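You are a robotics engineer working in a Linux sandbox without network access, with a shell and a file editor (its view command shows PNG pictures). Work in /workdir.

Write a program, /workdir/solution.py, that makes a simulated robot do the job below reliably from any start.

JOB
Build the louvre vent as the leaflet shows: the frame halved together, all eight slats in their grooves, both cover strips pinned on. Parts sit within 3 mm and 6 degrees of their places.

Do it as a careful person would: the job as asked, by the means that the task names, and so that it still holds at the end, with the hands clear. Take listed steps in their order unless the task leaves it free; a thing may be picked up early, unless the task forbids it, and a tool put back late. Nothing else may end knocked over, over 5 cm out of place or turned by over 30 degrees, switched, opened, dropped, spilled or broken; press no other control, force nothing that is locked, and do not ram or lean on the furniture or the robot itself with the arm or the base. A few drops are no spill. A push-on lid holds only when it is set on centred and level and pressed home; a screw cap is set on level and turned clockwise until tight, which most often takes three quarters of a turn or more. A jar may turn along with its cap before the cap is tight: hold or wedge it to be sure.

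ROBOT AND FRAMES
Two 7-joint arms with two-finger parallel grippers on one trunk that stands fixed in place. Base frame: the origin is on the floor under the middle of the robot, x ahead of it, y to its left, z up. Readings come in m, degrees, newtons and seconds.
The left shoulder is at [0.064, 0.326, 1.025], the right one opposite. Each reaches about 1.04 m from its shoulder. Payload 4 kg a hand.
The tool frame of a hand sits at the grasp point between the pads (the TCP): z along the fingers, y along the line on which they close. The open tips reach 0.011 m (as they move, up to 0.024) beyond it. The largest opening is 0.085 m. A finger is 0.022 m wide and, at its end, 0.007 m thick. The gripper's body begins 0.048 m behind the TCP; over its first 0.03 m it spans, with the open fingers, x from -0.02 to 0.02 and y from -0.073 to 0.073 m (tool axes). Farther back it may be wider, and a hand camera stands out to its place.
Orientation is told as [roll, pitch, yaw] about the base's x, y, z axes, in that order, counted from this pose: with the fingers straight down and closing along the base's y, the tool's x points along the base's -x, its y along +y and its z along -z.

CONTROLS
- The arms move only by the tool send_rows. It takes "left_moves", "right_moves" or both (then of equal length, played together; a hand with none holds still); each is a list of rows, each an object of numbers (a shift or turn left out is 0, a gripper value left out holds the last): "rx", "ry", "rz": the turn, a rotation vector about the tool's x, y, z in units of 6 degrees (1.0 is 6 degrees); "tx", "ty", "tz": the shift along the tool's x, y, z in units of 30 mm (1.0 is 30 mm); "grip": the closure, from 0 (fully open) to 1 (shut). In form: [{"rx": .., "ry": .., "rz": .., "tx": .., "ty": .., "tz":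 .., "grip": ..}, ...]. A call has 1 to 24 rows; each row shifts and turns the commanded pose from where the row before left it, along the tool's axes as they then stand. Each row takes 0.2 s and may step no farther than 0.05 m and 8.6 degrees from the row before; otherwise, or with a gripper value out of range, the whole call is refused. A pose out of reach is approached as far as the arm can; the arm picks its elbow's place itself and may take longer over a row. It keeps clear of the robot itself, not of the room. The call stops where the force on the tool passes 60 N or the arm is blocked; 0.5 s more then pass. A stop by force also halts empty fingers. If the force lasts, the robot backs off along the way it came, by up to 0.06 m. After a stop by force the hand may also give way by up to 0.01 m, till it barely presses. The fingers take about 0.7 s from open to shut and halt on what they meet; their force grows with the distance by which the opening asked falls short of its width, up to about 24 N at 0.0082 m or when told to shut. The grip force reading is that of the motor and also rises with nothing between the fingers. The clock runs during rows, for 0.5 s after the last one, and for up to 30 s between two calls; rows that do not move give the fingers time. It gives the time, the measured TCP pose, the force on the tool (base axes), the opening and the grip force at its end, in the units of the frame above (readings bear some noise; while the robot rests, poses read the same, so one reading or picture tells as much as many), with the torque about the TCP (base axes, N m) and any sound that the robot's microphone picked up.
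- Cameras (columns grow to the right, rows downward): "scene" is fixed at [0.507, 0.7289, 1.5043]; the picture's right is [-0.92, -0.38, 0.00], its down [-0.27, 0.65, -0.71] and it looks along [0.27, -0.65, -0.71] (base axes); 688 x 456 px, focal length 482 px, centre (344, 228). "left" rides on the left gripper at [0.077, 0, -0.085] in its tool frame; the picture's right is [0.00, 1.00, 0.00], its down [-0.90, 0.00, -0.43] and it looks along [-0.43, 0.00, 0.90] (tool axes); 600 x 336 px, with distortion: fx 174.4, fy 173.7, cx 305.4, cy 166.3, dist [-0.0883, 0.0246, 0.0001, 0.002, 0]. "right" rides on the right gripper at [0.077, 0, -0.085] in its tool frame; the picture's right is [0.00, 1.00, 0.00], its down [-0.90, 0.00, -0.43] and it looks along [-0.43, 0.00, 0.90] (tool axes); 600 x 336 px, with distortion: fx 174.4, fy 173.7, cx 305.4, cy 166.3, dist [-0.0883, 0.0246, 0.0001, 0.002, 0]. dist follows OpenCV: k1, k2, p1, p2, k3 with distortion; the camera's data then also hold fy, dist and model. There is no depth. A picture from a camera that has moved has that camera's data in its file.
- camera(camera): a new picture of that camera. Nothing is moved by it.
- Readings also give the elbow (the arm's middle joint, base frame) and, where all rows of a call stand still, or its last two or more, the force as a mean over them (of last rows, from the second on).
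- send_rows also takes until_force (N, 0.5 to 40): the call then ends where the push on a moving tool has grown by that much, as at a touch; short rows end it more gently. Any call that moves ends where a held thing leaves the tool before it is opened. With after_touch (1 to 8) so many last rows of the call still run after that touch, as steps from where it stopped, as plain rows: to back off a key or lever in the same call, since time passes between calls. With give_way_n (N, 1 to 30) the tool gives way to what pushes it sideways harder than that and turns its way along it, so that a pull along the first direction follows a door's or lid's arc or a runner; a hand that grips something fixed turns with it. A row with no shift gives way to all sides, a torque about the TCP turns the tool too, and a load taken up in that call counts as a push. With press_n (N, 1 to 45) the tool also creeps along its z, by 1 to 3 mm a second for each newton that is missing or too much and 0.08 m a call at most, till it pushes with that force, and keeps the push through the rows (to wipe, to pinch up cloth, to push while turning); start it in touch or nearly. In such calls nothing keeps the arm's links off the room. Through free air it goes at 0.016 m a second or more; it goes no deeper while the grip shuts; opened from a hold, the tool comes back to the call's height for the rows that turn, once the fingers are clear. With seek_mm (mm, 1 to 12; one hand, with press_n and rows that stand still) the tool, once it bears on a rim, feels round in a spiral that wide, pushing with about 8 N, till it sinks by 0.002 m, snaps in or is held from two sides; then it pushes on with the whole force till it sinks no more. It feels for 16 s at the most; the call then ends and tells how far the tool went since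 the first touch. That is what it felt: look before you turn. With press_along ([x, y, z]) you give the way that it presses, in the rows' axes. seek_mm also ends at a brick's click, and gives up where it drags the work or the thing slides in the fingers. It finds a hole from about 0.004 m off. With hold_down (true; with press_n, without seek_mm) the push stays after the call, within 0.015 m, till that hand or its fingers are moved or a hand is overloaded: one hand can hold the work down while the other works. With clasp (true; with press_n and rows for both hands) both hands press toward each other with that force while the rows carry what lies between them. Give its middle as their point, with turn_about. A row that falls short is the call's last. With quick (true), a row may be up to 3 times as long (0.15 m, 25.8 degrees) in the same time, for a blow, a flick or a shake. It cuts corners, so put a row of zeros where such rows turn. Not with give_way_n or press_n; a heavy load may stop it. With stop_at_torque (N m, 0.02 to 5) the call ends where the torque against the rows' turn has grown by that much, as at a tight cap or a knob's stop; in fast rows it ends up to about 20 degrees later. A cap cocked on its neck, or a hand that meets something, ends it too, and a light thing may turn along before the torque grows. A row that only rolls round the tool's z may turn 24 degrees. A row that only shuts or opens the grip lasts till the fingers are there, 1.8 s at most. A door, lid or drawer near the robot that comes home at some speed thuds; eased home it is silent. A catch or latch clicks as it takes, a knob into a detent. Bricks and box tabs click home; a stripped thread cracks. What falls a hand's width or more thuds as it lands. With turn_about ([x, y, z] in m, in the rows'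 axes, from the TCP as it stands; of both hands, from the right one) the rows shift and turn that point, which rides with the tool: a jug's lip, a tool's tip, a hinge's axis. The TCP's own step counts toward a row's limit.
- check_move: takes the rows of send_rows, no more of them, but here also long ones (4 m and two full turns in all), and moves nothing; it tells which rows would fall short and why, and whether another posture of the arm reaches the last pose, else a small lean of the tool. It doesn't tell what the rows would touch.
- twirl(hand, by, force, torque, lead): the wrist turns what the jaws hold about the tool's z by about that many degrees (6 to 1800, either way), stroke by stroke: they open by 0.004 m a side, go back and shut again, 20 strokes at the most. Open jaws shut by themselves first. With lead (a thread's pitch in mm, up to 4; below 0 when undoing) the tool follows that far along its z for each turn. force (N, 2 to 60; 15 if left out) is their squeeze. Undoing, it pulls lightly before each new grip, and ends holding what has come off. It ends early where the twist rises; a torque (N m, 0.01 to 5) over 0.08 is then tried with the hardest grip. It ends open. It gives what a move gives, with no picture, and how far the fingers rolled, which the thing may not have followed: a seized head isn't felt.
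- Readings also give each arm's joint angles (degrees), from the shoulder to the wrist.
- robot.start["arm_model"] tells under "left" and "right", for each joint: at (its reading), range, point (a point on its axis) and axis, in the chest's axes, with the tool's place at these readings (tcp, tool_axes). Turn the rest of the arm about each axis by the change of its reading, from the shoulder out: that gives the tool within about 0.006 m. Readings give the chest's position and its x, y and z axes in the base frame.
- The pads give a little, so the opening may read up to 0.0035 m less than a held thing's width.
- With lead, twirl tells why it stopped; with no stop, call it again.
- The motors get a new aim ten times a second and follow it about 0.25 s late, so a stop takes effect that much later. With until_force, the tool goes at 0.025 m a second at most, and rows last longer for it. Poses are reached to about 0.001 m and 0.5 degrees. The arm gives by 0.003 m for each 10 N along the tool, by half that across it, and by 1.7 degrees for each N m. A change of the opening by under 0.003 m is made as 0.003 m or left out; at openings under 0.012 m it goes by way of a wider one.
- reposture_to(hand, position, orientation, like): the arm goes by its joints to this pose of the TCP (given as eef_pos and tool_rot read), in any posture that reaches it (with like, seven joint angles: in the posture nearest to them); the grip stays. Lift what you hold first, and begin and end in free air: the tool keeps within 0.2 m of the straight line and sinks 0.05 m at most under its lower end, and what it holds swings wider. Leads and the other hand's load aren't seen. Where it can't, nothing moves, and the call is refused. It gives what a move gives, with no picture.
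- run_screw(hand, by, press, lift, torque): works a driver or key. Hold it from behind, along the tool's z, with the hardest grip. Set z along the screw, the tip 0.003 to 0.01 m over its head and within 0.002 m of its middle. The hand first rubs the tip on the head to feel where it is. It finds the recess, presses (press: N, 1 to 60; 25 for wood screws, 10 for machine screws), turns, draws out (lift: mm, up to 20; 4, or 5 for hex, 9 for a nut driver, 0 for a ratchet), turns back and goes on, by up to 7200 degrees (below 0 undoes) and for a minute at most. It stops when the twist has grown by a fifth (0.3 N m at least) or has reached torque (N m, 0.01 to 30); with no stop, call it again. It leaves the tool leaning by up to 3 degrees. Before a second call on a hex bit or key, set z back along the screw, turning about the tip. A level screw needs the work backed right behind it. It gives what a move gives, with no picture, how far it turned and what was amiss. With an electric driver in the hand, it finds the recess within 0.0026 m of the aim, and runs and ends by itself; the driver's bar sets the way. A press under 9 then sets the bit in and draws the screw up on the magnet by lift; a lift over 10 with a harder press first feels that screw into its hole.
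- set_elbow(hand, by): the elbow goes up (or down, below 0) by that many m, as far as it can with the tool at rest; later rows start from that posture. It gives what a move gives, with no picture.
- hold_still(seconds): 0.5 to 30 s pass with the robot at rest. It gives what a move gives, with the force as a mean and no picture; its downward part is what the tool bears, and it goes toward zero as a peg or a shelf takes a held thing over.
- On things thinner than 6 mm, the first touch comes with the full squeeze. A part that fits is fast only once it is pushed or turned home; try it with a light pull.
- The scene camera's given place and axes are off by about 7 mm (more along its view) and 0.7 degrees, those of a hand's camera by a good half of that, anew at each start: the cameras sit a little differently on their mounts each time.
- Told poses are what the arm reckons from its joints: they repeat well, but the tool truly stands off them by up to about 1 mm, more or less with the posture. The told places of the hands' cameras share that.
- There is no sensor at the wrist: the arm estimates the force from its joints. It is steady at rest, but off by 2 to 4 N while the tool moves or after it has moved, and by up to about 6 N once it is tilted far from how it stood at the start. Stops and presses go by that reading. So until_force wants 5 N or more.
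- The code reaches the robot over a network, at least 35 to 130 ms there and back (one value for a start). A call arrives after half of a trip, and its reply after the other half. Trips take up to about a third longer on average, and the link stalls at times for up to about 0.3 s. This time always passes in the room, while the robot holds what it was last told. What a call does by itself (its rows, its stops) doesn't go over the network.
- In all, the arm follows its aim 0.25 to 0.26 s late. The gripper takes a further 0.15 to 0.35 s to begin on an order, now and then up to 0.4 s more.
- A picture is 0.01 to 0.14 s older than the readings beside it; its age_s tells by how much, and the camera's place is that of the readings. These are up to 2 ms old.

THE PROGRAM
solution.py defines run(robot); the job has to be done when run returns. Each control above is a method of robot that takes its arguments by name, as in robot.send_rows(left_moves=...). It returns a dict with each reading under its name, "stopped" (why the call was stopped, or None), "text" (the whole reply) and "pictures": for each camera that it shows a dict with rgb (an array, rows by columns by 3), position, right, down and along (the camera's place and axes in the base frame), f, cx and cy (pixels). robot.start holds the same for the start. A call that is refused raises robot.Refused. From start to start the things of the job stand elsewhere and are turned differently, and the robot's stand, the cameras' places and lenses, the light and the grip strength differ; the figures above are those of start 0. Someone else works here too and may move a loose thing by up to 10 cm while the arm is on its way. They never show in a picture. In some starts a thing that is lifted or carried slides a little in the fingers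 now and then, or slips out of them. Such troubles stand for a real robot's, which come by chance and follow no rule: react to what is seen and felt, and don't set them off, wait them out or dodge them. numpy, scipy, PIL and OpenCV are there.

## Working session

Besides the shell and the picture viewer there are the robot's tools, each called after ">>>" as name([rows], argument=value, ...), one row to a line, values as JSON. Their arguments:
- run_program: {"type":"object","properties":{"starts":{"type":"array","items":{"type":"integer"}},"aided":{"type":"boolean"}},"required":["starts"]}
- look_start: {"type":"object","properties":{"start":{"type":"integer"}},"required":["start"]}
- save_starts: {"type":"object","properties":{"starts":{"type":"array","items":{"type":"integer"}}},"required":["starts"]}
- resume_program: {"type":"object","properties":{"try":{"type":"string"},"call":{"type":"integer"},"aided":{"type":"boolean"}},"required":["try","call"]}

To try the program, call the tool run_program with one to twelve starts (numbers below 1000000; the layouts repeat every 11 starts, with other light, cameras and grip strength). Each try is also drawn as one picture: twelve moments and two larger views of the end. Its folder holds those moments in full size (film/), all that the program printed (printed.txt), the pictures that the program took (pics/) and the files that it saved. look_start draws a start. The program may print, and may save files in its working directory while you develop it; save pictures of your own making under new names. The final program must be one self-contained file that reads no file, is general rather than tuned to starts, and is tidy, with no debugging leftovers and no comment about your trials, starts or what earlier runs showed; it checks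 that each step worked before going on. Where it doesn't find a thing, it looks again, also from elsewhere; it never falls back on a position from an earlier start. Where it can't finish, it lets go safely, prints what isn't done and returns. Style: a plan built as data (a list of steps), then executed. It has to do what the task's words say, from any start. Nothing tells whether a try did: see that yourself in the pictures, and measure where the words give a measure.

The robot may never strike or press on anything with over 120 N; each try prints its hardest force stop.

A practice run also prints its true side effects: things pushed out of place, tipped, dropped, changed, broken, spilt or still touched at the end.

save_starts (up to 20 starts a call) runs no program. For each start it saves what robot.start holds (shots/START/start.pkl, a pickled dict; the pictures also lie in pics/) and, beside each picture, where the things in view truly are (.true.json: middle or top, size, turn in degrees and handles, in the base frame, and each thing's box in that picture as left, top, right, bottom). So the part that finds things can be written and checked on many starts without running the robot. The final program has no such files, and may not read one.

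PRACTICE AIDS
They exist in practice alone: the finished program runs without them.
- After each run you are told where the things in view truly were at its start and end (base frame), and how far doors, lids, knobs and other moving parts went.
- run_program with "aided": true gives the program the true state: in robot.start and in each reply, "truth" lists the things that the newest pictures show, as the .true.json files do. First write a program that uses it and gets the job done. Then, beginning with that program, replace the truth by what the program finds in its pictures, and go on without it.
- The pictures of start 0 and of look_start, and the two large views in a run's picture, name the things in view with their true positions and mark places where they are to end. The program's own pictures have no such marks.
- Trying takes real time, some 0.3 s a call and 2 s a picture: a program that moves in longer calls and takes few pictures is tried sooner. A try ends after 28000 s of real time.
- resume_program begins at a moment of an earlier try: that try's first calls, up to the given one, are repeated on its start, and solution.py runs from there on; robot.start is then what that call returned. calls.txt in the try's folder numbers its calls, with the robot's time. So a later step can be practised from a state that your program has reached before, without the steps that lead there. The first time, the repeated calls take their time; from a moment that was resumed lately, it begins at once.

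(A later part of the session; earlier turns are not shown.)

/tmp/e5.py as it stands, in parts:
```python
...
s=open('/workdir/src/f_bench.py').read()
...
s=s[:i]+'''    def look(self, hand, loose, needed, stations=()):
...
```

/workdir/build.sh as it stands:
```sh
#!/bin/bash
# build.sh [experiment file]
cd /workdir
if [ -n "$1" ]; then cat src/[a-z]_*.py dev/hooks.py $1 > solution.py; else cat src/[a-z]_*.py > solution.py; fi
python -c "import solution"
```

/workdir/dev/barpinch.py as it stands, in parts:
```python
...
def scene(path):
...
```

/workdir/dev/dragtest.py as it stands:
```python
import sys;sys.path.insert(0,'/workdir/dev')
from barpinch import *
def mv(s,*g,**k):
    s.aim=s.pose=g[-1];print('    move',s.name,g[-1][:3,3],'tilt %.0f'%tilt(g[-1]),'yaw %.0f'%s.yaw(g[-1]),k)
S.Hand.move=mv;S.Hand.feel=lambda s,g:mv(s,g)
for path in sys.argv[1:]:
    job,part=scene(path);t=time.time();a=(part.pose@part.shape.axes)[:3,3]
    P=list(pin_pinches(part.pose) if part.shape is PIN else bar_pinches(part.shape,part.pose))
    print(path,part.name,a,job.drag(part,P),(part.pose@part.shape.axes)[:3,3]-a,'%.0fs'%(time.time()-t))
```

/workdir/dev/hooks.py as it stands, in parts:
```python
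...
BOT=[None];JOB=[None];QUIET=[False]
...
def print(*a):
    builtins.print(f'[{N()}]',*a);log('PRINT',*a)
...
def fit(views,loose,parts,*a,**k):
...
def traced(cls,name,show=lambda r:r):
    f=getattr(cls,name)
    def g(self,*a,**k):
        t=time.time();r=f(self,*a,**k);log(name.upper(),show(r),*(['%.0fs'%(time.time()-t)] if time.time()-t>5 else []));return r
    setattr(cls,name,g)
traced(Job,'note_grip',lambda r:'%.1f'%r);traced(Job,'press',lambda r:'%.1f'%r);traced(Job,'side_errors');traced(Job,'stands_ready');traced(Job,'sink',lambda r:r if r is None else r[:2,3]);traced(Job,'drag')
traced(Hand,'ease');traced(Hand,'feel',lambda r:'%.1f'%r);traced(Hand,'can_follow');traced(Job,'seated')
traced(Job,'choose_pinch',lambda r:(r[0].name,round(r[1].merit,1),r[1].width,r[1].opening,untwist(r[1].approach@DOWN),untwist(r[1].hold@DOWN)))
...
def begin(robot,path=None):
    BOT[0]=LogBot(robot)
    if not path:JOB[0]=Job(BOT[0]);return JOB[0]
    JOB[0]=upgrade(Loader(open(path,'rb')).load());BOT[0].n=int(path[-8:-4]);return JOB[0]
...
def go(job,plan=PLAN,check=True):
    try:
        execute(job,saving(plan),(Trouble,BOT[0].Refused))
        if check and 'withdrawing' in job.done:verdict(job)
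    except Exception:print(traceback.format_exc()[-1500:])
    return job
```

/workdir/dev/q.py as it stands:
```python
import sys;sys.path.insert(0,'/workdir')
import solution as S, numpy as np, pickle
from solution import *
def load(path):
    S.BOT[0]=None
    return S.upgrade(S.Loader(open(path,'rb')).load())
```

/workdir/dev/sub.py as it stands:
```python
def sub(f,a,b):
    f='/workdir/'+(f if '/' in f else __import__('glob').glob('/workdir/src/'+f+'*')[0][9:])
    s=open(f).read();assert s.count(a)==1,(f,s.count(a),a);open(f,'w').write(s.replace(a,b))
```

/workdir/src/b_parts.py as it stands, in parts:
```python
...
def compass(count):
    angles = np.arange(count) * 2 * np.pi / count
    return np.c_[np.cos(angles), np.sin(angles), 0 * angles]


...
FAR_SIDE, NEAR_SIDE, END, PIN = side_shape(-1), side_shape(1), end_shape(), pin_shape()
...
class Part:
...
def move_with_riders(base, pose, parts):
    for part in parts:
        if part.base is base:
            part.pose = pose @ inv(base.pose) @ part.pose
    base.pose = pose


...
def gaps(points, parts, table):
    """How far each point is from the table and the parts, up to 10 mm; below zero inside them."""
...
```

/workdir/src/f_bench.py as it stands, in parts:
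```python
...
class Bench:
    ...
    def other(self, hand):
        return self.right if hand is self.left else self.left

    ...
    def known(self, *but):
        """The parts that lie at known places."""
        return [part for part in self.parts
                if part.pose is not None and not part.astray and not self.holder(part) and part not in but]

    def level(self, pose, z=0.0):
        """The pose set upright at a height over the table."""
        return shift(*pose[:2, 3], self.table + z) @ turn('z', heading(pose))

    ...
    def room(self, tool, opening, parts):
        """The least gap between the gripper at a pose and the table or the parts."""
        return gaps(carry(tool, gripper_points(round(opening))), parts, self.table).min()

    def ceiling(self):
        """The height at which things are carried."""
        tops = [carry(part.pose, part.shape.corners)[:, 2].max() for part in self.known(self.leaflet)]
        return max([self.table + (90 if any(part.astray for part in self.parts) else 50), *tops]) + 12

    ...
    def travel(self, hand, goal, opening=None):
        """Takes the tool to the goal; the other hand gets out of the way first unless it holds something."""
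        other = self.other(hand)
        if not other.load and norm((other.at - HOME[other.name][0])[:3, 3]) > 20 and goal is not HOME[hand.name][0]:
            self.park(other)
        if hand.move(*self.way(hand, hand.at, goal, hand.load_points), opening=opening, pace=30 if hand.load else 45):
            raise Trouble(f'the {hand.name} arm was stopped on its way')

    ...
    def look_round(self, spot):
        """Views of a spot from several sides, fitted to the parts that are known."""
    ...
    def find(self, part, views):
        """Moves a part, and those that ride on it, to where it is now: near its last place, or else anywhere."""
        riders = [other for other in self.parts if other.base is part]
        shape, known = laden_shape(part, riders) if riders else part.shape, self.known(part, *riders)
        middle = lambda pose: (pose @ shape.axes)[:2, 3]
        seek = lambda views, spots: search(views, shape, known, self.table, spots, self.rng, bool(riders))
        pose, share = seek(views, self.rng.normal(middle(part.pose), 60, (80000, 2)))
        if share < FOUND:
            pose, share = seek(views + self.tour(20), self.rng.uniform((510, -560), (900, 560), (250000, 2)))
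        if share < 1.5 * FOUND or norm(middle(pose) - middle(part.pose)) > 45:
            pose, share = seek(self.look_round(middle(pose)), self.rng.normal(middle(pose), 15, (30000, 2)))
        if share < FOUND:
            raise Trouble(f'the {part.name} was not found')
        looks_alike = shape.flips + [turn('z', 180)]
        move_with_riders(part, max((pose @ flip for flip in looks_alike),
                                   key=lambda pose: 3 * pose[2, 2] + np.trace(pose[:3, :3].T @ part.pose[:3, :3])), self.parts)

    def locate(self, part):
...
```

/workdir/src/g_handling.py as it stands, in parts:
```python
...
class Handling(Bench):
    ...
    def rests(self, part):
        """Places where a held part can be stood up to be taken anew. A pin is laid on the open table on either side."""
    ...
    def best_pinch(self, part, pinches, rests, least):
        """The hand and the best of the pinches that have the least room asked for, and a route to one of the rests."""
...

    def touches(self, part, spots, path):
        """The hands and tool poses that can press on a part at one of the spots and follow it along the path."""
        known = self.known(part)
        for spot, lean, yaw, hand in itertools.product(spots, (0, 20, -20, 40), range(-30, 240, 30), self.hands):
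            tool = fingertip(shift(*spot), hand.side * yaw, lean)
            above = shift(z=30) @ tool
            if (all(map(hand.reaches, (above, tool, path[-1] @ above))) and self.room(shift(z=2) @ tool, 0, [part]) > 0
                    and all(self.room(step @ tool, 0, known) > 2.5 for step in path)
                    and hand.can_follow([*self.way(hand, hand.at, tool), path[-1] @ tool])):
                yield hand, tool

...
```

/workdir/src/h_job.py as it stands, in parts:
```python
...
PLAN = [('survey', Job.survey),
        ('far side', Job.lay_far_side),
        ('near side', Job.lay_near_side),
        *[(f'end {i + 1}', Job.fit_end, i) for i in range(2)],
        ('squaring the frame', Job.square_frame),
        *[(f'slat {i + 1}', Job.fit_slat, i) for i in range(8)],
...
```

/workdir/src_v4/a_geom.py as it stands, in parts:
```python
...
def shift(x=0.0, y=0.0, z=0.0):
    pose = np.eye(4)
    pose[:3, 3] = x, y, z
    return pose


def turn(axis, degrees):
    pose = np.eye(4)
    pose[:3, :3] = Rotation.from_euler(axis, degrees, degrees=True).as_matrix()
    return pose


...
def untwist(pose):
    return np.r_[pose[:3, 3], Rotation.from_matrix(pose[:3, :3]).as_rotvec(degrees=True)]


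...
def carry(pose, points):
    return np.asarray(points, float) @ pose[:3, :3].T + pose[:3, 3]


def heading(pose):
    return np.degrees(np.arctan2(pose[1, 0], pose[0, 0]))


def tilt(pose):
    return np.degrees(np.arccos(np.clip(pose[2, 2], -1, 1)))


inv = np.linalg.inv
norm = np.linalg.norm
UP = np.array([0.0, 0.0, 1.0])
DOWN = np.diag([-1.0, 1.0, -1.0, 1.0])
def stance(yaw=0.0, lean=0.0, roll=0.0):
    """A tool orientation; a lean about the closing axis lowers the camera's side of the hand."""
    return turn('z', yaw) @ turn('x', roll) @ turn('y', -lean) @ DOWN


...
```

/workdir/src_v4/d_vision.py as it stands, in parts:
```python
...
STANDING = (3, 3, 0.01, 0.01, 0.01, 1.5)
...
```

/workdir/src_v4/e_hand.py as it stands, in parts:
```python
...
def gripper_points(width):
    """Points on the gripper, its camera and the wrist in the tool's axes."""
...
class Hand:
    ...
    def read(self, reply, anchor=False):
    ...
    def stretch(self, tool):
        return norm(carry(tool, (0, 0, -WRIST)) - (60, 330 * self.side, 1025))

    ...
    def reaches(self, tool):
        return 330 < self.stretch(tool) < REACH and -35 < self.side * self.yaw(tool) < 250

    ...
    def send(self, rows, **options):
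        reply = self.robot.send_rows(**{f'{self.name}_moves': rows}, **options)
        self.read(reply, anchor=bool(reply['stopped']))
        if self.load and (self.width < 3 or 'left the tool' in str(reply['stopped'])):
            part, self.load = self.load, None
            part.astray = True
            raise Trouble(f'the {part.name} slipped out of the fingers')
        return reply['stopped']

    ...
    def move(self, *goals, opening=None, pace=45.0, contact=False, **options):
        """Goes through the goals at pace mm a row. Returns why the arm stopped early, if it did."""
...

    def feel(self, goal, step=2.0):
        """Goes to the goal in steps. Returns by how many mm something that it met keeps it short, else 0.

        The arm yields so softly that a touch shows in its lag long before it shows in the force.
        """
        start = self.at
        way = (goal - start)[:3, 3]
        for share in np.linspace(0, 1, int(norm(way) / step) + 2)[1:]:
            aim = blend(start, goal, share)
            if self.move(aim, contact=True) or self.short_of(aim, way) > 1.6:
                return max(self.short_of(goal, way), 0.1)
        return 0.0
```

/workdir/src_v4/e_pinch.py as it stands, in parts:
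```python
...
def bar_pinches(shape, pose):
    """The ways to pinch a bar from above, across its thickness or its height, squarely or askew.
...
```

```bash
cd /workdir && cat > /tmp/t.py <<'EOF'
import sys;sys.path.insert(0,'/workdir/dev')
from barpinch import *
job,part=scene('runs/035_start39/case0065_80000.pkl');start=part.pose
P=list(bar_pinches(part.shape,part.pose))
part.pose=shift(-110)@start;known=job.known()
ok=[(h,p) for p in P[::13] for h in job.hands if h.reaches(part.pose@p.approach)]
roomy=[(h,p) for h,p in ok if job.room(part.pose@p.approach,p.opening,known)>3]
print(job.near.pose[:3,3],job.leaflet.pose[:3,3],job.ceiling())
for hand,p in roomy[::6]:
    hold=p.hold;width=p.width
    print(hand.name,untwist(hold@DOWN),width)
    taker, middle = job.other(hand), shift(*job.site[:2, 3], job.ceiling() + 45)
    facing = middle @ turn('x', 45 * hand.side)
    for roll, yaw in itertools.product(range(45, 360, 90), (0, 180)):
        pose = middle @ turn('x', roll) @ turn('z', yaw) @ inv(part.shape.axes)
        giving, (length, across, deep) = pose @ hold, 2 * carry(inv(facing) @ pose, part.shape.corners).max(0)
        if max(giving[2, 2], hand.side * giving[1, 2]) > -0.2:continue
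        print('  ',roll,yaw,hand.reaches(giving),'%.0f %.0f'%(hand.stretch(giving),hand.yaw(giving)))
        if not hand.reaches(giving):continue
        held_at = carry(inv(middle) @ giving, 24 * UP)[0]
        giver = KDTree(carry(giving, gripper_points(round(width) + 20)))
        for lean, x in itertools.product((22, -22), sorted(held_at + np.array([-48, 48]), key=abs)):
            taking = facing @ shift(x, 0, deep / 2 - min(14, 0.45 * deep)) @ stance(0, lean) @ shift(z=-24)
            t=job.rests(part)[0]@inv(pose)@taking
            print('       ',lean,'%.0f'%x,taker.reaches(taking),'%.0f'%giver.query(carry(taking, gripper_points(50)))[0].min(),'| tilt %.0f st %.0f yaw %.0f room %.0f'%(tilt(t),taker.stretch(t),taker.yaw(t),job.room(t,across+10,known)))
EOF
python /tmp/t.py | head -70
```

```text
[0] [578.82  29.38 739.68] [1023.76  -17.02  740.16] 801.6840281556788
[0] right [-25.17  70.32  22.   -80.31 -48.25  48.25] 44.0
[0]    135 0 False 828 -0
[0]    315 180 True 410 -180
[0]         22 -11 True 12 | tilt 158 st 727 yaw 261 room 5
[0]         22 -107 True 8 | tilt 158 st 723 yaw 261 room 5
[0]         -22 -11 False 38 | tilt 158 st 793 yaw 261 room 5
[0]         -22 -107 True 1 | tilt 158 st 759 yaw 261 room 5
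[0] right [-25.57  40.32  22.   -80.31 -48.25  48.25] 44.0
[0]    135 0 False 798 -0
[0]    315 180 True 439 -180
[0]         22 19 True 12 | tilt 158 st 731 yaw 261 room 5
[0]         22 -77 True 8 | tilt 158 st 723 yaw 261 room 5
[0]         -22 19 False 38 | tilt 158 st 806 yaw 261 room 6
[0]         -22 -77 True 1 | tilt 158 st 768 yaw 261 room 5
[0] left [-25.57 -70.32  22.    80.31 -48.25 -48.25] 44.0
[0]    45 0 True 398 180
[0]         22 -11 True 12 | tilt 158 st 691 yaw -279 room 6
[0]         22 -107 True 8 | tilt 158 st 654 yaw -279 room 6
[0]         -22 -11 False 38 | tilt 158 st 831 yaw -279 room 5
[0]         -22 -107 True 1 | tilt 158 st 771 yaw -279 room 6
[0]    225 180 False 822 -0
[0] right [-27.49  -9.68  22.   -75.34 -58.86  58.86] 44.0
[0]    135 0 True 678 -0
[0]         22 33 True 2 | tilt 22 st 974 yaw 261 room -304
[0]         22 -63 True 36 | tilt 22 st 1008 yaw 261 room -304
[0]         -22 33 False 20 | tilt 22 st 927 yaw 261 room -304
[0]         -22 -63 True 8 | tilt 22 st 938 yaw 261 room -304
[0]    315 180 True 550 -180
[0]         22 -33 True 20 | tilt 158 st 725 yaw 261 room 5
[0]         22 63 True 8 | tilt 158 st 739 yaw 261 room 6
[0]         -22 -33 True 2 | tilt 158 st 785 yaw 261 room 5
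[0]         -22 63 False 36 | tilt 158 st 827 yaw 261 room 6
[0] left [-28.99  24.68  22.    75.34 -58.86 -58.86] 44.0
[0]    45 0 True 558 180
[0]         22 -18 True 21 | tilt 158 st 688 yaw -279 room 6
[0]         22 78 True 8 | tilt 158 st 734 yaw -279 room 5
[0]         -22 -18 False 1 | tilt 158 st 827 yaw -279 room 5
[0]         -22 78 False 36 | tilt 158 st 893 yaw -279 room 5
[0]    225 180 True 657 -0
[0]         22 18 True 1 | tilt 22 st 1009 yaw -279 room -304
[0]         22 -78 True 36 | tilt 22 st 1064 yaw -279 room -304
[0]         -22 18 False 21 | tilt 22 st 898 yaw -279 room -304
[0]         -22 -78 True 8 | tilt 22 st 934 yaw -279 room -304
[0] right [-22.98  60.    22.   -69.28 -69.28  69.28] 44.0
[0]    135 0 True 672 -0
[0]         22 12 True 29 | tilt 22 st 981 yaw 261 room -304
[0]         22 108 True 2 | tilt 22 st 953 yaw 261 room -304
[0]         -22 12 False 2 | tilt 22 st 929 yaw 261 room -304
[0]         -22 108 False 29 | tilt 22 st 926 yaw 261 room -304
[0]    315 180 True 555 -180
[0]         22 -12 True 2 | tilt 158 st 727 yaw 261 room 5
[0]         22 -108 True 29 | tilt 158 st 723 yaw 261 room 5
[0]         -22 -12 False 29 | tilt 158 st 793 yaw 261 room 5
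[0]         -22 -108 True 2 | tilt 158 st 759 yaw 261 room 5
[0] right [-22.58  45.    22.   -69.28 -69.28  69.28] 44.0
[0]    135 0 True 658 -0
[0]         22 -3 True 29 | tilt 22 st 986 yaw 261 room -304
[0]         22 93 True 2 | tilt 22 st 957 yaw 261 room -304
[0]         -22 -3 False 2 | tilt 22 st 930 yaw 261 room -304
[0]         -22 93 False 29 | tilt 22 st 925 yaw 261 room -304
[0]    315 180 True 570 -180
[0]         22 3 True 2 | tilt 158 st 729 yaw 261 room 5
[0]         22 -93 True 29 | tilt 158 st 723 yaw 261 room 5
[0]         -22 3 False 29 | tilt 158 st 799 yaw 261 room 5
[0]         -22 -93 True 2 | tilt 158 st 763 yaw 261 room 5
```

```bash
cd /workdir && cat > /tmp/e.py <<'EOF'
import sys;sys.path.insert(0,'/workdir/dev')
from sub import sub
sub('g_','''            for lean, x in itertools.product((22, -22), sorted(held_at + np.array([-48, 48]), key=abs)):
                taking = facing @ shift(x, 0, deep / 2 - min(14, 0.45 * deep)) @ stance(0, lean) @ shift(z=-24)
''','''            for posture, x in itertools.product((stance(0, 22), stance(180, -22)), sorted(held_at + [-48, 48], key=abs)):
                taking = facing @ shift(x, 0, deep / 2 - min(14, 0.45 * deep)) @ posture @ shift(z=-24)
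''')
EOF
python /tmp/e.py; ./build.sh dev/x.py; python dev/dragtest.py  runs/035_start39/case0065_80000.pkl;python dev/barpinch.py runs/035_start39/case0065_80000.pkl | tail -1; cat dev/full.py; ls runs/035_start41/state* runs/035_start39/state* runs/035_start40/state04*; grep -n "^ *\(20[3-6]\|23[6-9]\) " runs/035_start41/calls.txt | cut -c1-120; cat dev/logbot.py
```

```text
[0]     move right [ 480. -400. 1020.] tilt 180 yaw -60 {'opening': None, 'pace': 45}
[0]     move left [800.59   5.76 815.  ] tilt 140 yaw -30 {'opening': 0, 'pace': 45}
[0]     move left [800.59   5.76 793.  ] tilt 140 yaw -30 {'pace': 15}
[0]     move left [800.59   5.76 778.  ] tilt 140 yaw -30 {}
[0]     move left [720.88  12.57 778.  ] tilt 140 yaw -30 {'pace': 4, 'until_force': 15, 'contact': True}
[0]     move left [720.88  12.57 808.  ] tilt 140 yaw -30 {'pace': 15}
[0] runs/035_start39/case0065_80000.pkl far side [812.92   6.73 749.74] True [-79.71   6.81   0.  ] 6s
[0]   -> left 0.6 44.0 53 tilt 158 room 2.4 2s
def run(robot):
    KEEP.append(1)
    run_plan(robot)
runs/035_start39/state0030.pkl
runs/035_start40/state0428.pkl
runs/035_start41/state0030.pkl
runs/035_start41/state0043.pkl
runs/035_start41/state0078.pkl
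runs/035_start41/state0103.pkl
runs/035_start41/state0177.pkl
runs/035_start41/state0181.pkl
runs/035_start41/state0196.pkl
203:203 356.8 s send_rows
204:204 357.6 s send_rows
205:205 359.5 s send_rows
206:206 359.6 s camera
236:236 414.5 s camera
237:237 417.2 s send_rows
238:238 417.4 s camera
239:239 441.5 s send_rows
"""Development wrapper: records every call and reply."""
import pickle, time
class LogBot:
    def __init__(self, robot):
        self._r = robot; self.start = robot.start; self.Refused = robot.Refused
        self.f = open('log.pkl', 'wb'); pickle.dump(('start', {}, dict(robot.start)), self.f); self.n = 0
    def note(self, tag, data):
        pickle.dump(('note', tag, data), self.f); self.f.flush()
    def __getattr__(self, name):
        fn = getattr(self._r, name)
        def call(**kw):
            r = fn(**kw); self.n += 1; self.last = r; self.r_time = r.get("time_s", self.__dict__.get("r_time"))
            pickle.dump((name, kw, dict(r)), self.f); self.f.flush()
            return r
        return call
def load(path):
    out = []
    with open(path, 'rb') as f:
        while True:
            try: out.append(pickle.load(f))
            except EOFError: return out
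```

```bash
cd /workdir && grep -n "^ *\(54\) " runs/035_start39/calls.txt; grep -n "^ *\(438\|448\) " runs/035_start40/calls.txt; cat > dev/x2.py <<'EOF'
CASES={357.6:('035_start41/state0196',204,'slat 2',(687,142,780),'slat 3'),
       0:('035_start39/state0030',54,'far side',(785,0,740),'end 1'),
       1:('035_start40/state0428',438,'pin 1',(618,230,760),'pin 2')}
def run(robot):
    KEEP.append(1)
    t=robot.start['time_s'];path,n,name,spot,last=CASES[0 if t<200 else 357.6 if t<400 else 1]
    job=begin(robot,f'/workdir/runs/{path}.pkl');BOT[0].n=n
    for h in job.hands:h.load=None;h.read(robot.start,anchor=True)
    p=next(p for p in job.parts if p.name==name);p.astray=True;p.base=None;p.pose=p.pose.copy();p.pose[:3,3]=spot
    if name=='far side':job.near.pose=shift(578.8,29.4,job.table)@turn('z',-10)
    go(job,PLAN[:[s[0] for s in PLAN].index(last)+1])
EOF
./build.sh dev/x2.py
```

```text
54:54 92.7 s send_rows
438:438 739.8 s send_rows
448:448 753.6 s camera
```

>>> resume_program(try="035_start41", call=204, aided=true)

```text
start 41: the program ran to its end; ended at 736 s after 132 calls; force stops 0; side effects: none; picture: runs/036_start41/film.png
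truly, at the start (base frame, m): far vent side middle [0.794, -0.025, 0.762], turned -104.0 degrees; near vent side middle [0.626, -0.037, 0.762], turned -108.0 degrees; vent end middle [0.736, -0.229, 0.762], turned -88.0 degrees; cover strip middle [0.738, -0.343, 0.746], turned 1.0 degrees; vent end middle [0.717, -0.283, 0.762], turned -83.0 degrees; cover strip middle [0.8, -0.453, 0.746], turned 12.0 degrees; louvre slat middle [0.736, 0.422, 0.769], turned -92.0 degrees; louvre slat middle [0.735, 0.393, 0.769], turned -92.0 degrees; louvre slat middle [0.733, 0.364, 0.769], turned -92.0 degrees; louvre slat middle [0.732, 0.335, 0.769], turned -92.0 degrees; louvre slat middle [0.731, 0.306, 0.769], turned -92.0 degrees; louvre slat middle [0.73, 0.277, 0.769], turned -92.0 degrees; louvre slat middle [0.728, 0.248, 0.769], turned -92.0 degrees; louvre slat middle [0.727, 0.219, 0.769], turned -92.0 degrees; headed pin middle [0.577, 0.283, 0.769], turned -93.0 degrees; headed pin middle [0.575, 0.246, 0.769], turned -93.0 degrees
truly, at the end (base frame, m): far vent side middle [0.781, -0.016, 0.762], turned -102.0 degrees; near vent side middle [0.623, 0.015, 0.762], turned -102.0 degrees; vent end middle [0.731, 0.136, 0.762], turned -101.0 degrees; cover strip middle [0.738, -0.343, 0.746], turned 1.0 degrees; vent end middle [0.673, -0.137, 0.762], turned -101.0 degrees; cover strip middle [0.8, -0.453, 0.746], turned 12.0 degrees; louvre slat middle [0.738, 0.425, 0.769], turned -94.0 degrees; louvre slat middle [0.736, 0.396, 0.769], turned -94.0 degrees; louvre slat middle [0.734, 0.367, 0.769], turned -94.0 degrees; louvre slat middle [0.732, 0.338, 0.769], turned -93.0 degrees; louvre slat middle [0.731, 0.309, 0.769], turned -93.0 degrees; louvre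 slat middle [0.729, 0.28, 0.769], turned -93.0 degrees; louvre slat middle [0.716, 0.182, 0.755], turned -102.0 degrees; louvre slat middle [0.724, 0.098, 0.764], turned -101.0 degrees; headed pin middle [0.577, 0.283, 0.769], turned -93.0 degrees; headed pin middle [0.575, 0.246, 0.769], turned -93.0 degrees
[239] slat 2: the slat 2 was not caught
[263] slat 2: the slat 2 had to be drawn into the open
[284] slat 2: the slat 2 lies where the fingers cannot take it
[294] slat 2: the slat 2 lies where the fingers cannot take it
[304] slat 2: the slat 2 lies where the fingers cannot take it
[314] slat 2: the slat 2 lies where the fingers cannot take it
[324] slat 2: the slat 2 lies where the fingers cannot take it
[334] slat 2: the slat 2 lies where the fingers cannot take it
[336] Not done: slat 2, slat 3
```

>>> resume_program(try="035_start39", call=54, aided=true)

```text
start 39: the program ran to its end; ended at 445 s after 143 calls; force stops 0; side effects: none; picture: runs/037_start39/film.png
truly, at the start (base frame, m): far vent side middle [0.86, 0.005, 0.762], turned -93.0 degrees; near vent side middle [0.701, -0.022, 0.762], turned -97.0 degrees; vent end middle [0.657, -0.23, 0.762], turned -85.0 degrees; cover strip middle [0.742, -0.352, 0.746], turned -1.0 degrees; vent end middle [0.742, -0.279, 0.762], turned -88.0 degrees; cover strip middle [0.72, -0.427, 0.746], turned -7.0 degrees; louvre slat middle [0.788, 0.415, 0.769], turned -104.0 degrees; louvre slat middle [0.781, 0.387, 0.769], turned -104.0 degrees; louvre slat middle [0.774, 0.358, 0.769], turned -104.0 degrees; louvre slat middle [0.767, 0.33, 0.769], turned -104.0 degrees; louvre slat middle [0.76, 0.302, 0.769], turned -104.0 degrees; louvre slat middle [0.753, 0.274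, 0.769], turned -104.0 degrees; louvre slat middle [0.746, 0.246, 0.769], turned -104.0 degrees; louvre slat middle [0.739, 0.218, 0.769], turned -104.0 degrees; headed pin middle [0.623, 0.38, 0.769], turned -90.0 degrees; headed pin middle [0.624, 0.342, 0.769], turned -90.0 degrees
truly, at the end (base frame, m): far vent side middle [0.74, 0.008, 0.762], turned 81.0 degrees; near vent side middle [0.579, 0.029, 0.762], turned -100.0 degrees; vent end middle [0.657, -0.23, 0.762], turned -85.0 degrees; cover strip middle [0.742, -0.352, 0.746], turned -1.0 degrees; vent end middle [0.742, -0.279, 0.762], turned -88.0 degrees; cover strip middle [0.72, -0.427, 0.746], turned -7.0 degrees; louvre slat middle [0.788, 0.415, 0.769], turned -104.0 degrees; louvre slat middle [0.781, 0.387, 0.769], turned -104.0 degrees; louvre slat middle [0.774, 0.358, 0.769], turned -104.0 degrees; louvre slat middle [0.767, 0.33, 0.769], turned -104.0 degrees; louvre slat middle [0.76, 0.302, 0.769], turned -104.0 degrees; louvre slat middle [0.753, 0.274, 0.769], turned -104.0 degrees; louvre slat middle [0.746, 0.246, 0.769], turned -104.0 degrees; louvre slat middle [0.739, 0.218, 0.769], turned -104.0 degrees; headed pin middle [0.623, 0.38, 0.769], turned -90.0 degrees; headed pin middle [0.624, 0.342, 0.769], turned -90.0 degrees
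[65] far side: the far side lies where the fingers cannot take it
[75] far side: the far side lies where the fingers cannot take it
[98] far side: the far side slipped out of the fingers
[139] far side: the far side is not where it was
[153] far side: the far side is not where it was
[167] far side: the far side is not where it was
[181] far side: the far side is not where it was
[195] far side: the far side is not where it was
[197] Not done: far side, near side, end 1
```

>>> resume_program(try="035_start40", call=438, aided=true)

```text
start 40: the program ran to its end; ended at 966 s after 196 calls; force stops 0; side effects: none; picture: runs/038_start40/film.png
truly, at the start (base frame, m): far vent side middle [0.821, -0.03, 0.762], turned -116.0 degrees; near vent side middle [0.657, 0.029, 0.762], turned -75.0 degrees; vent end middle [0.724, -0.235, 0.762], turned -94.0 degrees; cover strip middle [0.732, -0.338, 0.746], turned -4.0 degrees; vent end middle [0.749, -0.289, 0.762], turned -90.0 degrees; cover strip middle [0.791, -0.426, 0.746], turned -1.0 degrees; louvre slat middle [0.776, 0.432, 0.769], turned -94.0 degrees; louvre slat middle [0.774, 0.403, 0.769], turned -94.0 degrees; louvre slat middle [0.772, 0.374, 0.769], turned -94.0 degrees; louvre slat middle [0.77, 0.345, 0.769], turned -94.0 degrees; louvre slat middle [0.768, 0.317, 0.769], turned -94.0 degrees; louvre slat middle [0.766, 0.288, 0.769], turned -94.0 degrees; louvre slat middle [0.764, 0.259, 0.769], turned -94.0 degrees; louvre slat middle [0.762, 0.23, 0.769], turned -94.0 degrees; headed pin middle [0.615, 0.398, 0.769], turned -90.0 degrees; headed pin middle [0.615, 0.36, 0.769], turned -90.0 degrees
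truly, at the end (base frame, m): far vent side middle [0.732, 0.033, 0.762], turned -96.0 degrees; near vent side middle [0.573, 0.051, 0.762], turned -96.0 degrees; vent end middle [0.668, 0.181, 0.762], turned -96.0 degrees; cover strip middle [0.733, 0.033, 0.79], turned 84.0 degrees; vent end middle [0.638, -0.097, 0.762], turned -96.0 degrees; cover strip middle [0.574, 0.051, 0.79], turned 84.0 degrees; louvre slat middle [0.641, -0.059, 0.764], turned -96.0 degrees; louvre slat middle [0.644, -0.03, 0.764], turned -96.0 degrees; louvre slat middle [0.647, -0.001, 0.764], turned -96.0 degrees; louvre slat middle [0.651, 0.027, 0.764], turned -96.0 degrees; louvre slat middle [0.653, 0.056, 0.764], turned -96.0 degrees; louvre slat middle [0.657, 0.085, 0.764], turned -96.0 degrees; louvre slat middle [0.66, 0.114, 0.764], turned -96.0 degrees; louvre slat middle [0.662, 0.143, 0.764], turned -96.0 degrees; headed pin middle [0.615, 0.398, 0.769], turned -90.0 degrees; headed pin middle [0.615, 0.36, 0.769], turned -90.0 degrees
[532] pin 1: the pin 1 is not home
[634] The louvre vent is built.
```

```bash
cd /workdir; W=200 ./lg 036_start41 204 290 all | grep -v "^\[[0-9]*\]        " | awk '!/  move/ || /\[(25[0-9]|26[0-3]|22[6-9]|23[0-9])\]/' | cut -c1-200 | head -70; echo; W=200 ./lg 037_start39 65 155 all | awk '!/  move/ || /\[(9[0-9])\]/' | cut -c1-200 | head -60
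```

```text
[214] fit left 5 warp [ 0.37  0.38 -0.32 -0.01  0.    0.  ] ()
[214] SEARCH 5 80000 share 0.52 [718.78 177.97 760.34] tilt 20 7s TRUE [-1.2 -0.1 -0.4]
[224] fit left 5 warp [ 0.24  0.35 -0.03  0.02  0.02  0.04] ()
[224] SEARCH 5 30000 share 0.50 [719.   177.84 760.52] tilt 159 5s TRUE [-0.9  0.1  0.6]
[224] STANDS_READY False
[224] ---- begin slat 2
[225] CAN_FOLLOW True 6s
[225] CHOOSE_ROUTE [array([732., 138., 784.])] 6s
[225] CHOOSE_PINCH ('left', np.float64(0.6), np.float64(8.0), 20, array([  0.  ,  11.98,  56.75,  -0.  ,  46.59, 173.87]), array([  0.  ,   0.  ,  59.97,   0.  ,   0.  , 180.  ])) 12s
[226]   move left [719.2 182.9 842.1] err [-0.63 -0.62 -0.52] F [-0.2  0.4 -1.3] w 20.1 st 686 
[227]   move left [719.8 179.1 814.5] err [0.76 0.16 0.51] F [-0.4  0.3 -0.6] w 20.1 st 683 
[228]   move left [719.5 178.8 813. ] err [0.4  0.11 0.69] F [ 0.2  0.6 -0.6] w 20.1 st 682 
[229]   move left [719.5 179.1 810.8] err [0.46 0.7  0.26] F [-0.2 -0.3  0.1] w 20.1 st 682 
[230]   move left [719.9 177.8 808.9] err [ 0.92 -0.32  0.12] F [0.4 0.2 0. ] w 20.1 st 682 
[231]   move left [719.  177.9 807.5] err [0.09 0.07 0.48] F [0.6 0.1 0.2] w 20.1 st 681 
[232]   move left [719.2 178.  805.6] err [0.35 0.45 0.35] F [0.3 0.3 0.9] w 20.1 st 681 
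[233]   move left [719.5 177.2 803.7] err [ 0.71 -0.06  0.21] F [-0.6  0.3  0.5] w 20.1 st 681 
[234]   move left [718.4 177.5 801.7] err [-0.32  0.52 -0.03] F [-0.8  0.8  0.9] w 20.1 st 680 
[235]   move left [718.9 177.1 800.2] err [0.24 0.41 0.23] F [ 0.3 -0.4  0.2] w 20.1 st 680 
[236]   move left [718.8 176.8 798.1] err [ 0.2   0.39 -0.1 ] F [ 0.2 -0.5  0.9] w 20.1 st 680 
[236] FEEL 0.0
[239]   move left [719.6 184.5 843.1] err [-0.23  0.98  0.48] F [ 0.4  0.9 -0.4] w 20.1 st 686 
[239] PRINT slat 2: the slat 2 was not caught
[249] fit left 5 warp [ 0.39  0.37 -0.1   0.02  0.04  0.03] ()
[249] SEARCH 5 80000 share 0.51 [719.77 178.13 758.71] tilt 142 7s TRUE [0.2 0.5 0.5]
[249] STANDS_READY False
[249] ---- begin slat 2
[250] CAN_FOLLOW True 8s
[250] CHOOSE_ROUTE [array([ 673., -136.,  784.])] 8s
[251] CAN_FOLLOW True
[252]   move left [726.3 173.7 831.6] err [-0.3  -0.4  -0.05] F [1.2 0.3 0.8] w 0.0 st 693 
[253]   move left [725.6 173.1 809.3] err [-1.   -1.   -0.35] F [1.2 0.4 0.9] w 0.0 st 689 
[254]   move left [726.  174.3 807. ] err [-0.46  0.34 -0.74] F [0.1 0.5 0.4] w 0.0 st 689 
[255]   move left [726.3 173.6 805.4] err [-0.18 -0.38 -0.47] F [-0.1  0.8  0.7] w 0.0 st 689 
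[256]   move left [725.6 174.1 803.5] err [-0.9  0.1 -0.5] F [ 0.8  0.  -0.7] w 0.0 st 688 
[257]   move left [726.4 173.4 801.8] err [-0.12 -0.62 -0.33] F [ 0.6  0.3 -0.6] w 0.0 st 688 
[258]   move left [726.3 173.2 800.3] err [-0.24 -0.84  0.04] F [0.9 0.  0.6] w 0.0 st 688 
[259]   move left [726.6 173.2 799. ] err [ 0.04 -0.86  0.61] F [-0.1 -0.4  1. ] w 0.0 st 688 
[260]   move left [726.5 172.4 798.1] err [-0.08 -1.68  1.58] F [-1.1 -0.5  3.7] w 0.0 st 688 
[261]   move left [726.5 171.8 797.5] err [-0.1  -2.3   2.85] F [-0.8 -1.3  4.6] w 0.0 st 687 
[261] FEEL 2.9 8s
[262]   move left [678.4 186.5 794.6] err [ 0.1  -0.54 -0.05] F [0.1 0.1 0.5] w 0.0 st 638 
[263]   move left [678.5 186.7 824.5] err [ 0.2  -0.34 -0.15] F [ 0.2 -0.3 -0.8] w 0.0 st 642 
[263] DRAG True 26s
[263] PRINT slat 2: the slat 2 had to be drawn into the open
[274] fit left 5 warp [ 0.23  0.46 -0.07  0.01  0.06  0.03] ()
[274] SEARCH 5 80000 share 0.59 [716.14 181.08 755.8 ] tilt 126 7s TRUE [ 0.3 -0.1  1.2]
[284] fit left 5 warp [ 0.05  0.57 -0.04  0.01  0.07  0.03] ()
[284] SEARCH 5 30000 share 0.59 [716.35 180.94 755.63] tilt 126 6s TRUE [-0.6 -0.1  1.1]
[284] STANDS_READY False
[284] ---- begin slat 2
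[284] DRAG False
[284] PRINT slat 2: the slat 2 lies where the fingers cannot take it

[65] fit left 5 warp [ 0.09  0.16 -0.42 -0.01  0.09 -0.  ] ()
[65] SEARCH 5 80000 share 0.66 [812.72   7.51 750.29] tilt 93 7s TRUE [ 0.3  1.5 -0.4]
[65] STANDS_READY False
[65] ---- begin far side
[65] DRAG False 13s
[65] PRINT far side: the far side lies where the fingers cannot take it
[75] fit left 5 warp [ 0.03  0.06 -0.23 -0.    0.04 -0.  ] ()
[75] SEARCH 5 80000 share 0.64 [812.85   6.96 749.96] tilt 87 7s TRUE [0.  0.9 0.2]
[75] STANDS_READY False
[75] ---- begin far side
[75] DRAG False 14s
[75] PRINT far side: the far side lies where the fingers cannot take it
[85] fit left 5 warp [ 0.07  0.16 -0.17 -0.01  0.03  0.  ] ()
[85] SEARCH 5 80000 share 0.67 [812.4    6.37 750.1 ] tilt 92 7s TRUE [ 0.1  0.3 -0.6]
[85] STANDS_READY False
[85] ---- begin far side
[86] CAN_FOLLOW True 5s
[86] CHOOSE_ROUTE [array([660.,  36., 831.]), array([739.,   7., 740.])] 5s
[86] CHOOSE_PINCH ('left', np.float64(0.6), np.float64(44.0), 53, array([-23.89,  -5.32,  27.33,  65.58, -47.49, -66.74]), array([-24.59,  -5.32,  22.  ,  75.34, -58.86, -58.86])) 7s
[90]   move left [802.9  16.2 783.8] err [-0.58  0.72 -0.95] F [-2.3 -0.1  1.4] w 52.6 st 704 
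[91]   move left [803.3  15.5 782.3] err [-0.72  0.58 -0.62] F [-2.3 -1.2  1.7] w 52.6 st 704 
[92]   move left [804.1  15.2 780.7] err [-0.46  0.85 -0.4 ] F [-2.3 -1.6  1. ] w 52.6 st 705 
[93]   move left [804.6  14.5 778.6] err [-0.5   0.71 -0.68] F [-2.6 -1.2  0.9] w 52.6 st 706 
[94]   move left [805.  14. 777.] err [-0.64  0.78 -0.46] F [-2.9 -1.1  0.6] w 52.6 st 706 
[95]   move left [805.5  13.3 774.4] err [-0.68  0.64 -1.24] F [-2.7 -0.9  1.4] w 52.6 st 707 
[96]   move left [806.   12.7 773.4] err [-0.72  0.6  -0.42] F [-1.7 -0.9  0. ] w 52.6 st 707 
[96] FEEL 0.0
[98] PRINT far side: the far side slipped out of the fingers
[99]   move left [783.4  -1.6 891.6] err [ 0.31 -0.36  0.  ] F [-0.7 -0.7 -0.5] w 0.0 st 679 
[108] fit left 5 warp [ 0.07  0.04 -0.19 -0.02  0.02 -0.  ] ()
[108] SEARCH 5 80000 share 0.67 [808.27   8.   749.87] tilt 92 8s TRUE [ 0.1 -0.   0.3]
[108] STANDS_READY False
[108] ---- begin far side
[109] CAN_FOLLOW True 5s
[109] CHOOSE_ROUTE [array([660.,  36., 831.]), array([739.,   7., 740.])] 5s
[109] CHOOSE_PINCH ('left', np.float64(0.6), np.float64(44.0), 53, array([-23.89,  -5.32,  27.33,  65.58, -47.49, -66.74]), array([-24.59,  -5.32,  22.  ,  75.34, -58.86, -58.86])) 7s
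[119] FEEL 0.0
[122] CAN_FOLLOW True
[122] CHOOSE_ROUTE [array([660.,  36., 831.]), array([739.,   7., 740.])]
[134] FEEL 9.8
[139] fit right 1 warp [ 0.02 -0.01 -0.09  0.02  0.    0.  ] ((6, 4, 2.5, 2),)
[139]        far side  [ 1.12  0.55  0.    0.    0.   -0.37] [[79, 112], [10, 52]] missed TRUE [-0.2  0.1  0.3]
[139] PRINT far side: the far side is not where it was
[150] fit left 5 warp [ 0.02  0.13 -0.24  0.01  0.04  0.  ] ()
[150] SEARCH 5 80000 share 0.57 [740.34   9.15 762.17] tilt 1 7s TRUE [ 0.1  1.2 -0.2]
[150] STANDS_READY True
[150] ---- begin far side
[153] fit right 1 warp [-0.01  0.01 -0.02  0.01 -0.   -0.  ] ((6, 4, 2.5, 2),)
[153]        far side  [-0.66 -0.51  0.    0.    0.    0.22] [[84, 116], [10, 52]] missed TRUE [-0.  -0.6  0.3]
[153] PRINT far side: the far side is not where it was
```

```bash
cd /workdir && ls runs/036_start41/*.pkl; cp runs/035_start41/state0196.pkl runs/036_start41/; python dev/case.py runs/036_start41/case0284_30000.pkl; cat > /tmp/t.py <<'EOF'
import sys;sys.path.insert(0,'/workdir/dev')
from barpinch import *
job,part=scene('runs/036_start41/case0284_30000.pkl');start=part.pose
P=list(bar_pinches(part.shape,part.pose));known=job.known(part);middle=start@part.shape.axes
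skin = carry(start, part.shape.skin[:, :3])
print((inv(job.ends[0].pose)@middle), inv(job.ends[0].pose)@job.rack.pose)
tightest = lambda path: min(gaps(carry(step, skin), known, job.table).min() for step in path)
for distance, way in itertools.product((25, 50, 80, 110), carry(turn('z', heading(middle)), compass(12))):
    path = [shift(*share * distance * way) for share in np.linspace(0, 1, 8)]
    if tightest(path)>-6:
        part.pose=path[-1]@start;fr=job.best_pinch(part,P[::13],job.rests(part),3);part.pose=start
        spots = sorted(skin, key=lambda spot: 0.3 * norm((spot - middle[:3, 3] - 5 * way)[:2]) - spot[2])
        print(distance,way,'%.1f %.1f'%(tightest(path[:1]),tightest(path)),bool(fr),bool(next(job.touches(part,spots[:30],path),None)))
EOF
python /tmp/t.py
```

```text
runs/036_start41/case0214_80000.pkl
runs/036_start41/case0224_30000.pkl
runs/036_start41/case0249_80000.pkl
runs/036_start41/case0274_80000.pkl
runs/036_start41/case0284_30000.pkl
runs/036_start41/case0294_80000.pkl
runs/036_start41/case0304_80000.pkl
runs/036_start41/case0314_80000.pkl
runs/036_start41/case0324_80000.pkl
runs/036_start41/case0334_80000.pkl
runs/036_start41/log.pkl
[0] 6_start41/case0284_30000.pkl share 0.59 [716.26 181.01 755.76] tilt 54 6s TRUE [ 0.5  0.1 -1.2]
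[0] 6_start41/case0284_30000.pkl share 0.59 [716.26 181.01 755.76] tilt 54 6s TRUE [ 0.5  0.1 -1.2]
[0] [[ -1.    -0.01  -0.01 -23.89]
 [  0.01  -0.59  -0.81  40.69]
 [ -0.    -0.81   0.59  16.07]
 [  0.     0.     0.     1.  ]] [[  0.99  -0.14  -0.   -37.42]
 [  0.14   0.99  -0.   182.77]
 [  0.     0.     1.    -0.03]
 [  0.     0.     0.     1.  ]]
[0] 25 [-0.98  0.21  0.  ] -1.4 -1.4 False True
[0] 25 [ 0.98 -0.21  0.  ] -1.4 -1.6 False True
[0] 25 [0.95 0.3  0.  ] -1.4 -5.8 False True
[0] 25 [0.67 0.74 0.  ] -1.4 -5.9 True True
[0] 25 [0.21 0.98 0.  ] -1.4 -6.0 True True
[0] 25 [-0.3   0.95  0.  ] -1.4 -6.0 True True
[0] 25 [-0.74  0.67  0.  ] -1.4 -5.9 False True
[0] 50 [-0.98  0.21  0.  ] -1.4 -4.3 True True
[0] 50 [ 0.98 -0.21  0.  ] -1.4 -4.0 False True
[0] 50 [0.95 0.3  0.  ] -1.4 -5.9 True True
[0] 50 [-0.74  0.67  0.  ] -1.4 -6.0 True True
[0] 80 [ 0.98 -0.21  0.  ] -1.4 -4.0 False True
[0] 110 [ 0.98 -0.21  0.  ] -1.4 -4.0 True False
```

View /workdir/v/a.png

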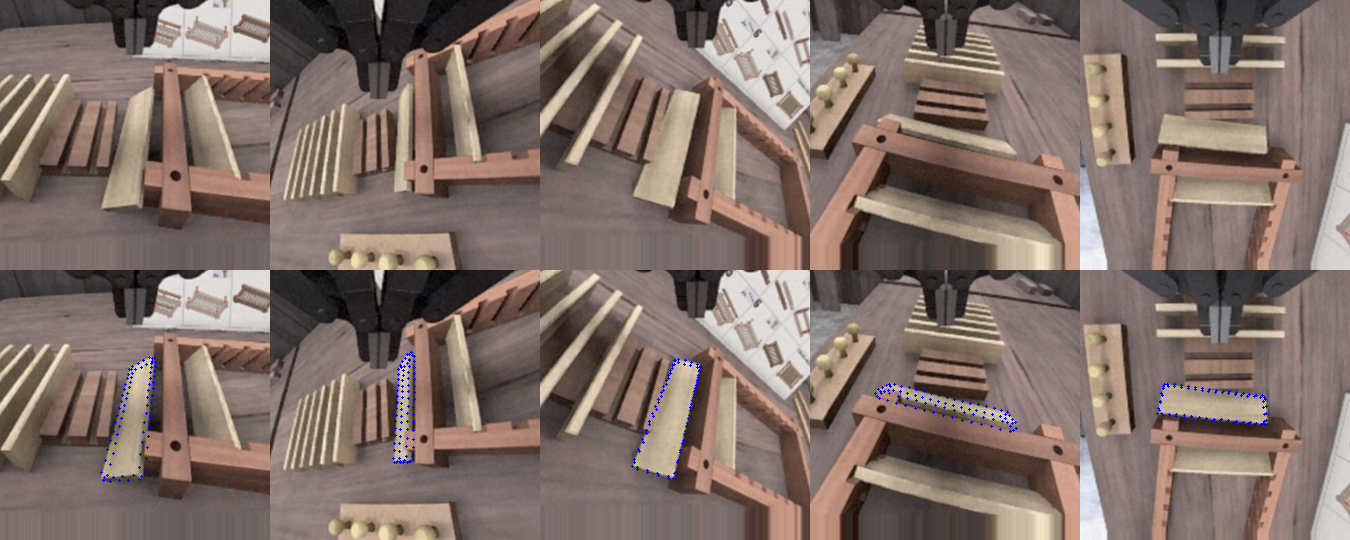

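```bash
cd /workdir && python - <<'EOF'
import sys;sys.path.insert(0,'/workdir/dev')
from sub import sub
s=open('src/g_handling.py').read()
a=s.index("        tightest = lambda path:");b=s.index("    def touches(")
s=s[:a]+'''        paths = [[shift(*share * distance * way) for share in np.linspace(0, 1, 8)] for distance in (25, 50, 80, 110)
                 for way in carry(turn('z', heading(middle)), compass(12)) if middle[0, 3] + distance * way[0] > self.edge + 40]
        overlap = lambda step: np.maximum(-1.5 - gaps(carry(step, skin), known, self.table), 0).sum()
        for path in sorted(paths, key=lambda path: sum(map(overlap, path)) + 0.2 * norm(path[-1][:3, 3]))[:16]:
            part.pose = path[-1] @ start
            freed = self.best_pinch(part, pinches[self.rng.integers(7)::7], self.rests(part), 3)
            part.pose = start
            spots = sorted(skin, key=lambda spot: 0.3 * norm((spot - (path[1] @ middle)[:3, 3])[:2]) - spot[2])
            for hand, tool in self.touches(part, spots[:30], path) if freed else ():
                hand.warp = np.eye(4)
                self.travel(hand, shift(z=30) @ tool, 0)
                hand.move(shift(z=2) @ tool, pace=10, contact=True)
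                hand.rub(path[-1] @ hand.at, 8)
                hand.move(shift(z=40) @ hand.at, pace=15)
                part.pose, part.fumbles = path[-1] @ start, 0
                return True
        return False

'''+s[b:]
open('src/g_handling.py','w').write(s)
sub('e_hand','''    def feel(self, goal''','''    def rub(self, goal, force):
        """Presses straight down with the force and goes to the goal, or as far under it as that takes."""
        rows, _ = self.rows([goal], norm((goal - self.at)[:3, 3]) / 16, 8)
        self.send([{'grip': 1}] * 6 + rows, press_n=force, press_along=(-self.aim[2, :3]).tolist())

    def feel(self, goal''')
sub('e_hand',"anchor=bool(reply['stopped']))","anchor=bool(reply['stopped']) or 'press_n' in options)")
sub('f_','''        looks_alike = shape.flips + [turn('z', 180)]
        move_with_riders(part, max((pose @ flip for flip in looks_alike),
                                   key=lambda pose: 3 * pose[2, 2] + np.trace(pose[:3, :3].T @ part.pose[:3, :3])), self.parts)
''','''
        def likeness(pose):
            """The search can't tell half turns apart. A standing side's grooves can; else the least change is taken."""
            if shape in (FAR_SIDE, NEAR_SIDE) and tilt(pose) < 10:
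                trial = Part('', shape, self.level(pose))
                return fit(views, {trial: STANDING}, known + [trial])[trial][1, 0]
            return 3 * pose[2, 2] + np.trace(pose[:3, :3].T @ part.pose[:3, :3])

        move_with_riders(part, max((pose @ flip for flip in shape.flips + [turn('z', 180)]), key=likeness), self.parts)
''')
sub('f_','''            pose, share = seek(self.look_round(middle(pose)), self.rng.normal(middle(pose), 15, (30000, 2)))
''','''            views = self.look_round(middle(pose))
            pose, share = seek(views, self.rng.normal(middle(pose), 15, (30000, 2)))
''')
sub('dev/hooks.py',"traced(Hand,'ease');","traced(Hand,'ease');traced(Hand,'rub');")
EOF
cat > dev/x2.py <<'EOF'
def run(robot):
    KEEP.append(1)
    t=robot.start['time_s']
    path,n,name,spot,last={41:('035_start41/state0196',263,'slat 2',(716,181,760),'slat 3'),
       39:('035_start39/state0030',139,'far side',(740,8,740),'end 1')}[39 if robot.start['right_width']>.03 else 41]
    job=begin(robot,f'/workdir/runs/{path}.pkl');BOT[0].n=n
    for h in job.hands:h.load=None;h.read(robot.start,anchor=True)
    p=next(p for p in job.parts if p.name==name);p.astray=True;p.base=None;p.pose=p.pose.copy();p.pose[:3,3]=spot
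    if name=='far side':job.near.pose=shift(578.8,29.4,job.table)@turn('z',-10)
    go(job,PLAN[:[s[0] for s in PLAN].index(last)+1])
EOF
./build.sh dev/x2.py; head -3 runs/036_start41/calls.txt; tail -1 runs/036_start41/calls.txt;  tail -1 runs/037_start39/calls.txt; grep "move right" runs/036_start41/dev.txt runs/035_start41/dev.txt | tail -1;  grep "move right" runs/037_start39/dev.txt | grep "\[13[0-9]\]" | tail -1; W=150 ./lg 038_start40 448 640 all | grep -v "  move\|^\[[0-9]*\]        " | cut -c1-150 | awk '!/FEEL/' | head -30
```

```text
1 2.4 s reposture_to
2 4.6 s reposture_to
3 9.0 s send_rows
336 736.1 s send_rows
197 445.0 s send_rows
runs/035_start41/dev.txt:[260]   move right [ 480.1 -399.4 1019.8] err [ 0.08  0.42 -0.63] F [ 0.2 -0.3  0.4] w 0.0 st 523 
[138]   move right [734.7 -22.2 835.9] err [ 0.34 -0.29 -0.71] F [-0.2  0.1  1.2] w 40.6 st 688 
[448] fit left 5 warp [-0.2  -0.06  0.18 -0.08 -0.02  0.  ] ()
[448] SEARCH 5 80000 share 0.65 [613.69 228.85 748.66] tilt 79 5s TRUE [115.6  54.3 -36.1] BIG at [0.615, 0.36, 0.769] yaw -90.0 tilt 0
[448] STANDS_READY False
[448] ---- begin pin 1
[449] CAN_FOLLOW True
[449] CHOOSE_ROUTE [array([ 716., -106.,  777.])]
[449] CHOOSE_PINCH ('left', 2.1, 16.0, 22, array([  0.  ,  20.05,  36.37, -58.11,  58.11,  75.73]), array([20.05,  0.  , 36.37,  0.  , 75.  ,  0.  ]))
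[463] CAN_FOLLOW True
[463] CHOOSE_ROUTE [array([ 716., -106.,  777.])]
[465] fit left 1 warp [ 0.05  0.05 -0.17 -0.04  0.03 -0.02] ((6, 4, 2.5, 2),)
[521] SINK None 156s
[528] PRESS 14.2 6s
[532] PRESS 13.6 6s
[532] PRINT pin 1: the pin 1 is not home
[543] fit right 5 warp [-0.1  -0.27  0.41 -0.02  0.04 -0.01] ()
[543] SEARCH 5 80000 share 0.52 [ 717.4  -105.39  804.39] tilt 6 6s TRUE [-303.6  360.1  -80.3] BIG at [0.615, 0.36, 0.769] yaw -90.0 tilt 0
[543] STANDS_READY False
[543] ---- begin pin 1
[544] CAN_FOLLOW True
[544] CHOOSE_ROUTE [array([ 717., -104.,  777.])]
[544] CHOOSE_PINCH ('right', 5.6, 16.0, 30, array([  0.  ,   0.  ,  48.26,   0.  ,   0.  , 180.  ]), array([ 0.  ,  0.  , 48.26,  0.  ,  0.  ,  0.  ])
[558] CAN_FOLLOW True
[558] CHOOSE_ROUTE [array([ 717., -104.,  777.])]
[561] fit right 1 warp [ 0.13  0.01  0.04  0.02  0.02 -0.01] ((6, 4, 2.5, 2),)
[597] SINK [-0.85 -1.47] 67s
[605] PRESS 0.2 5s
[605] ==== pin 1
[605] ---- begin pin 2
[607] fit left 1 warp [ 0.    0.18 -0.13 -0.02 -0.   -0.  ] ((6, 4, 2.5, 2),)
[611] CAN_FOLLOW True
```

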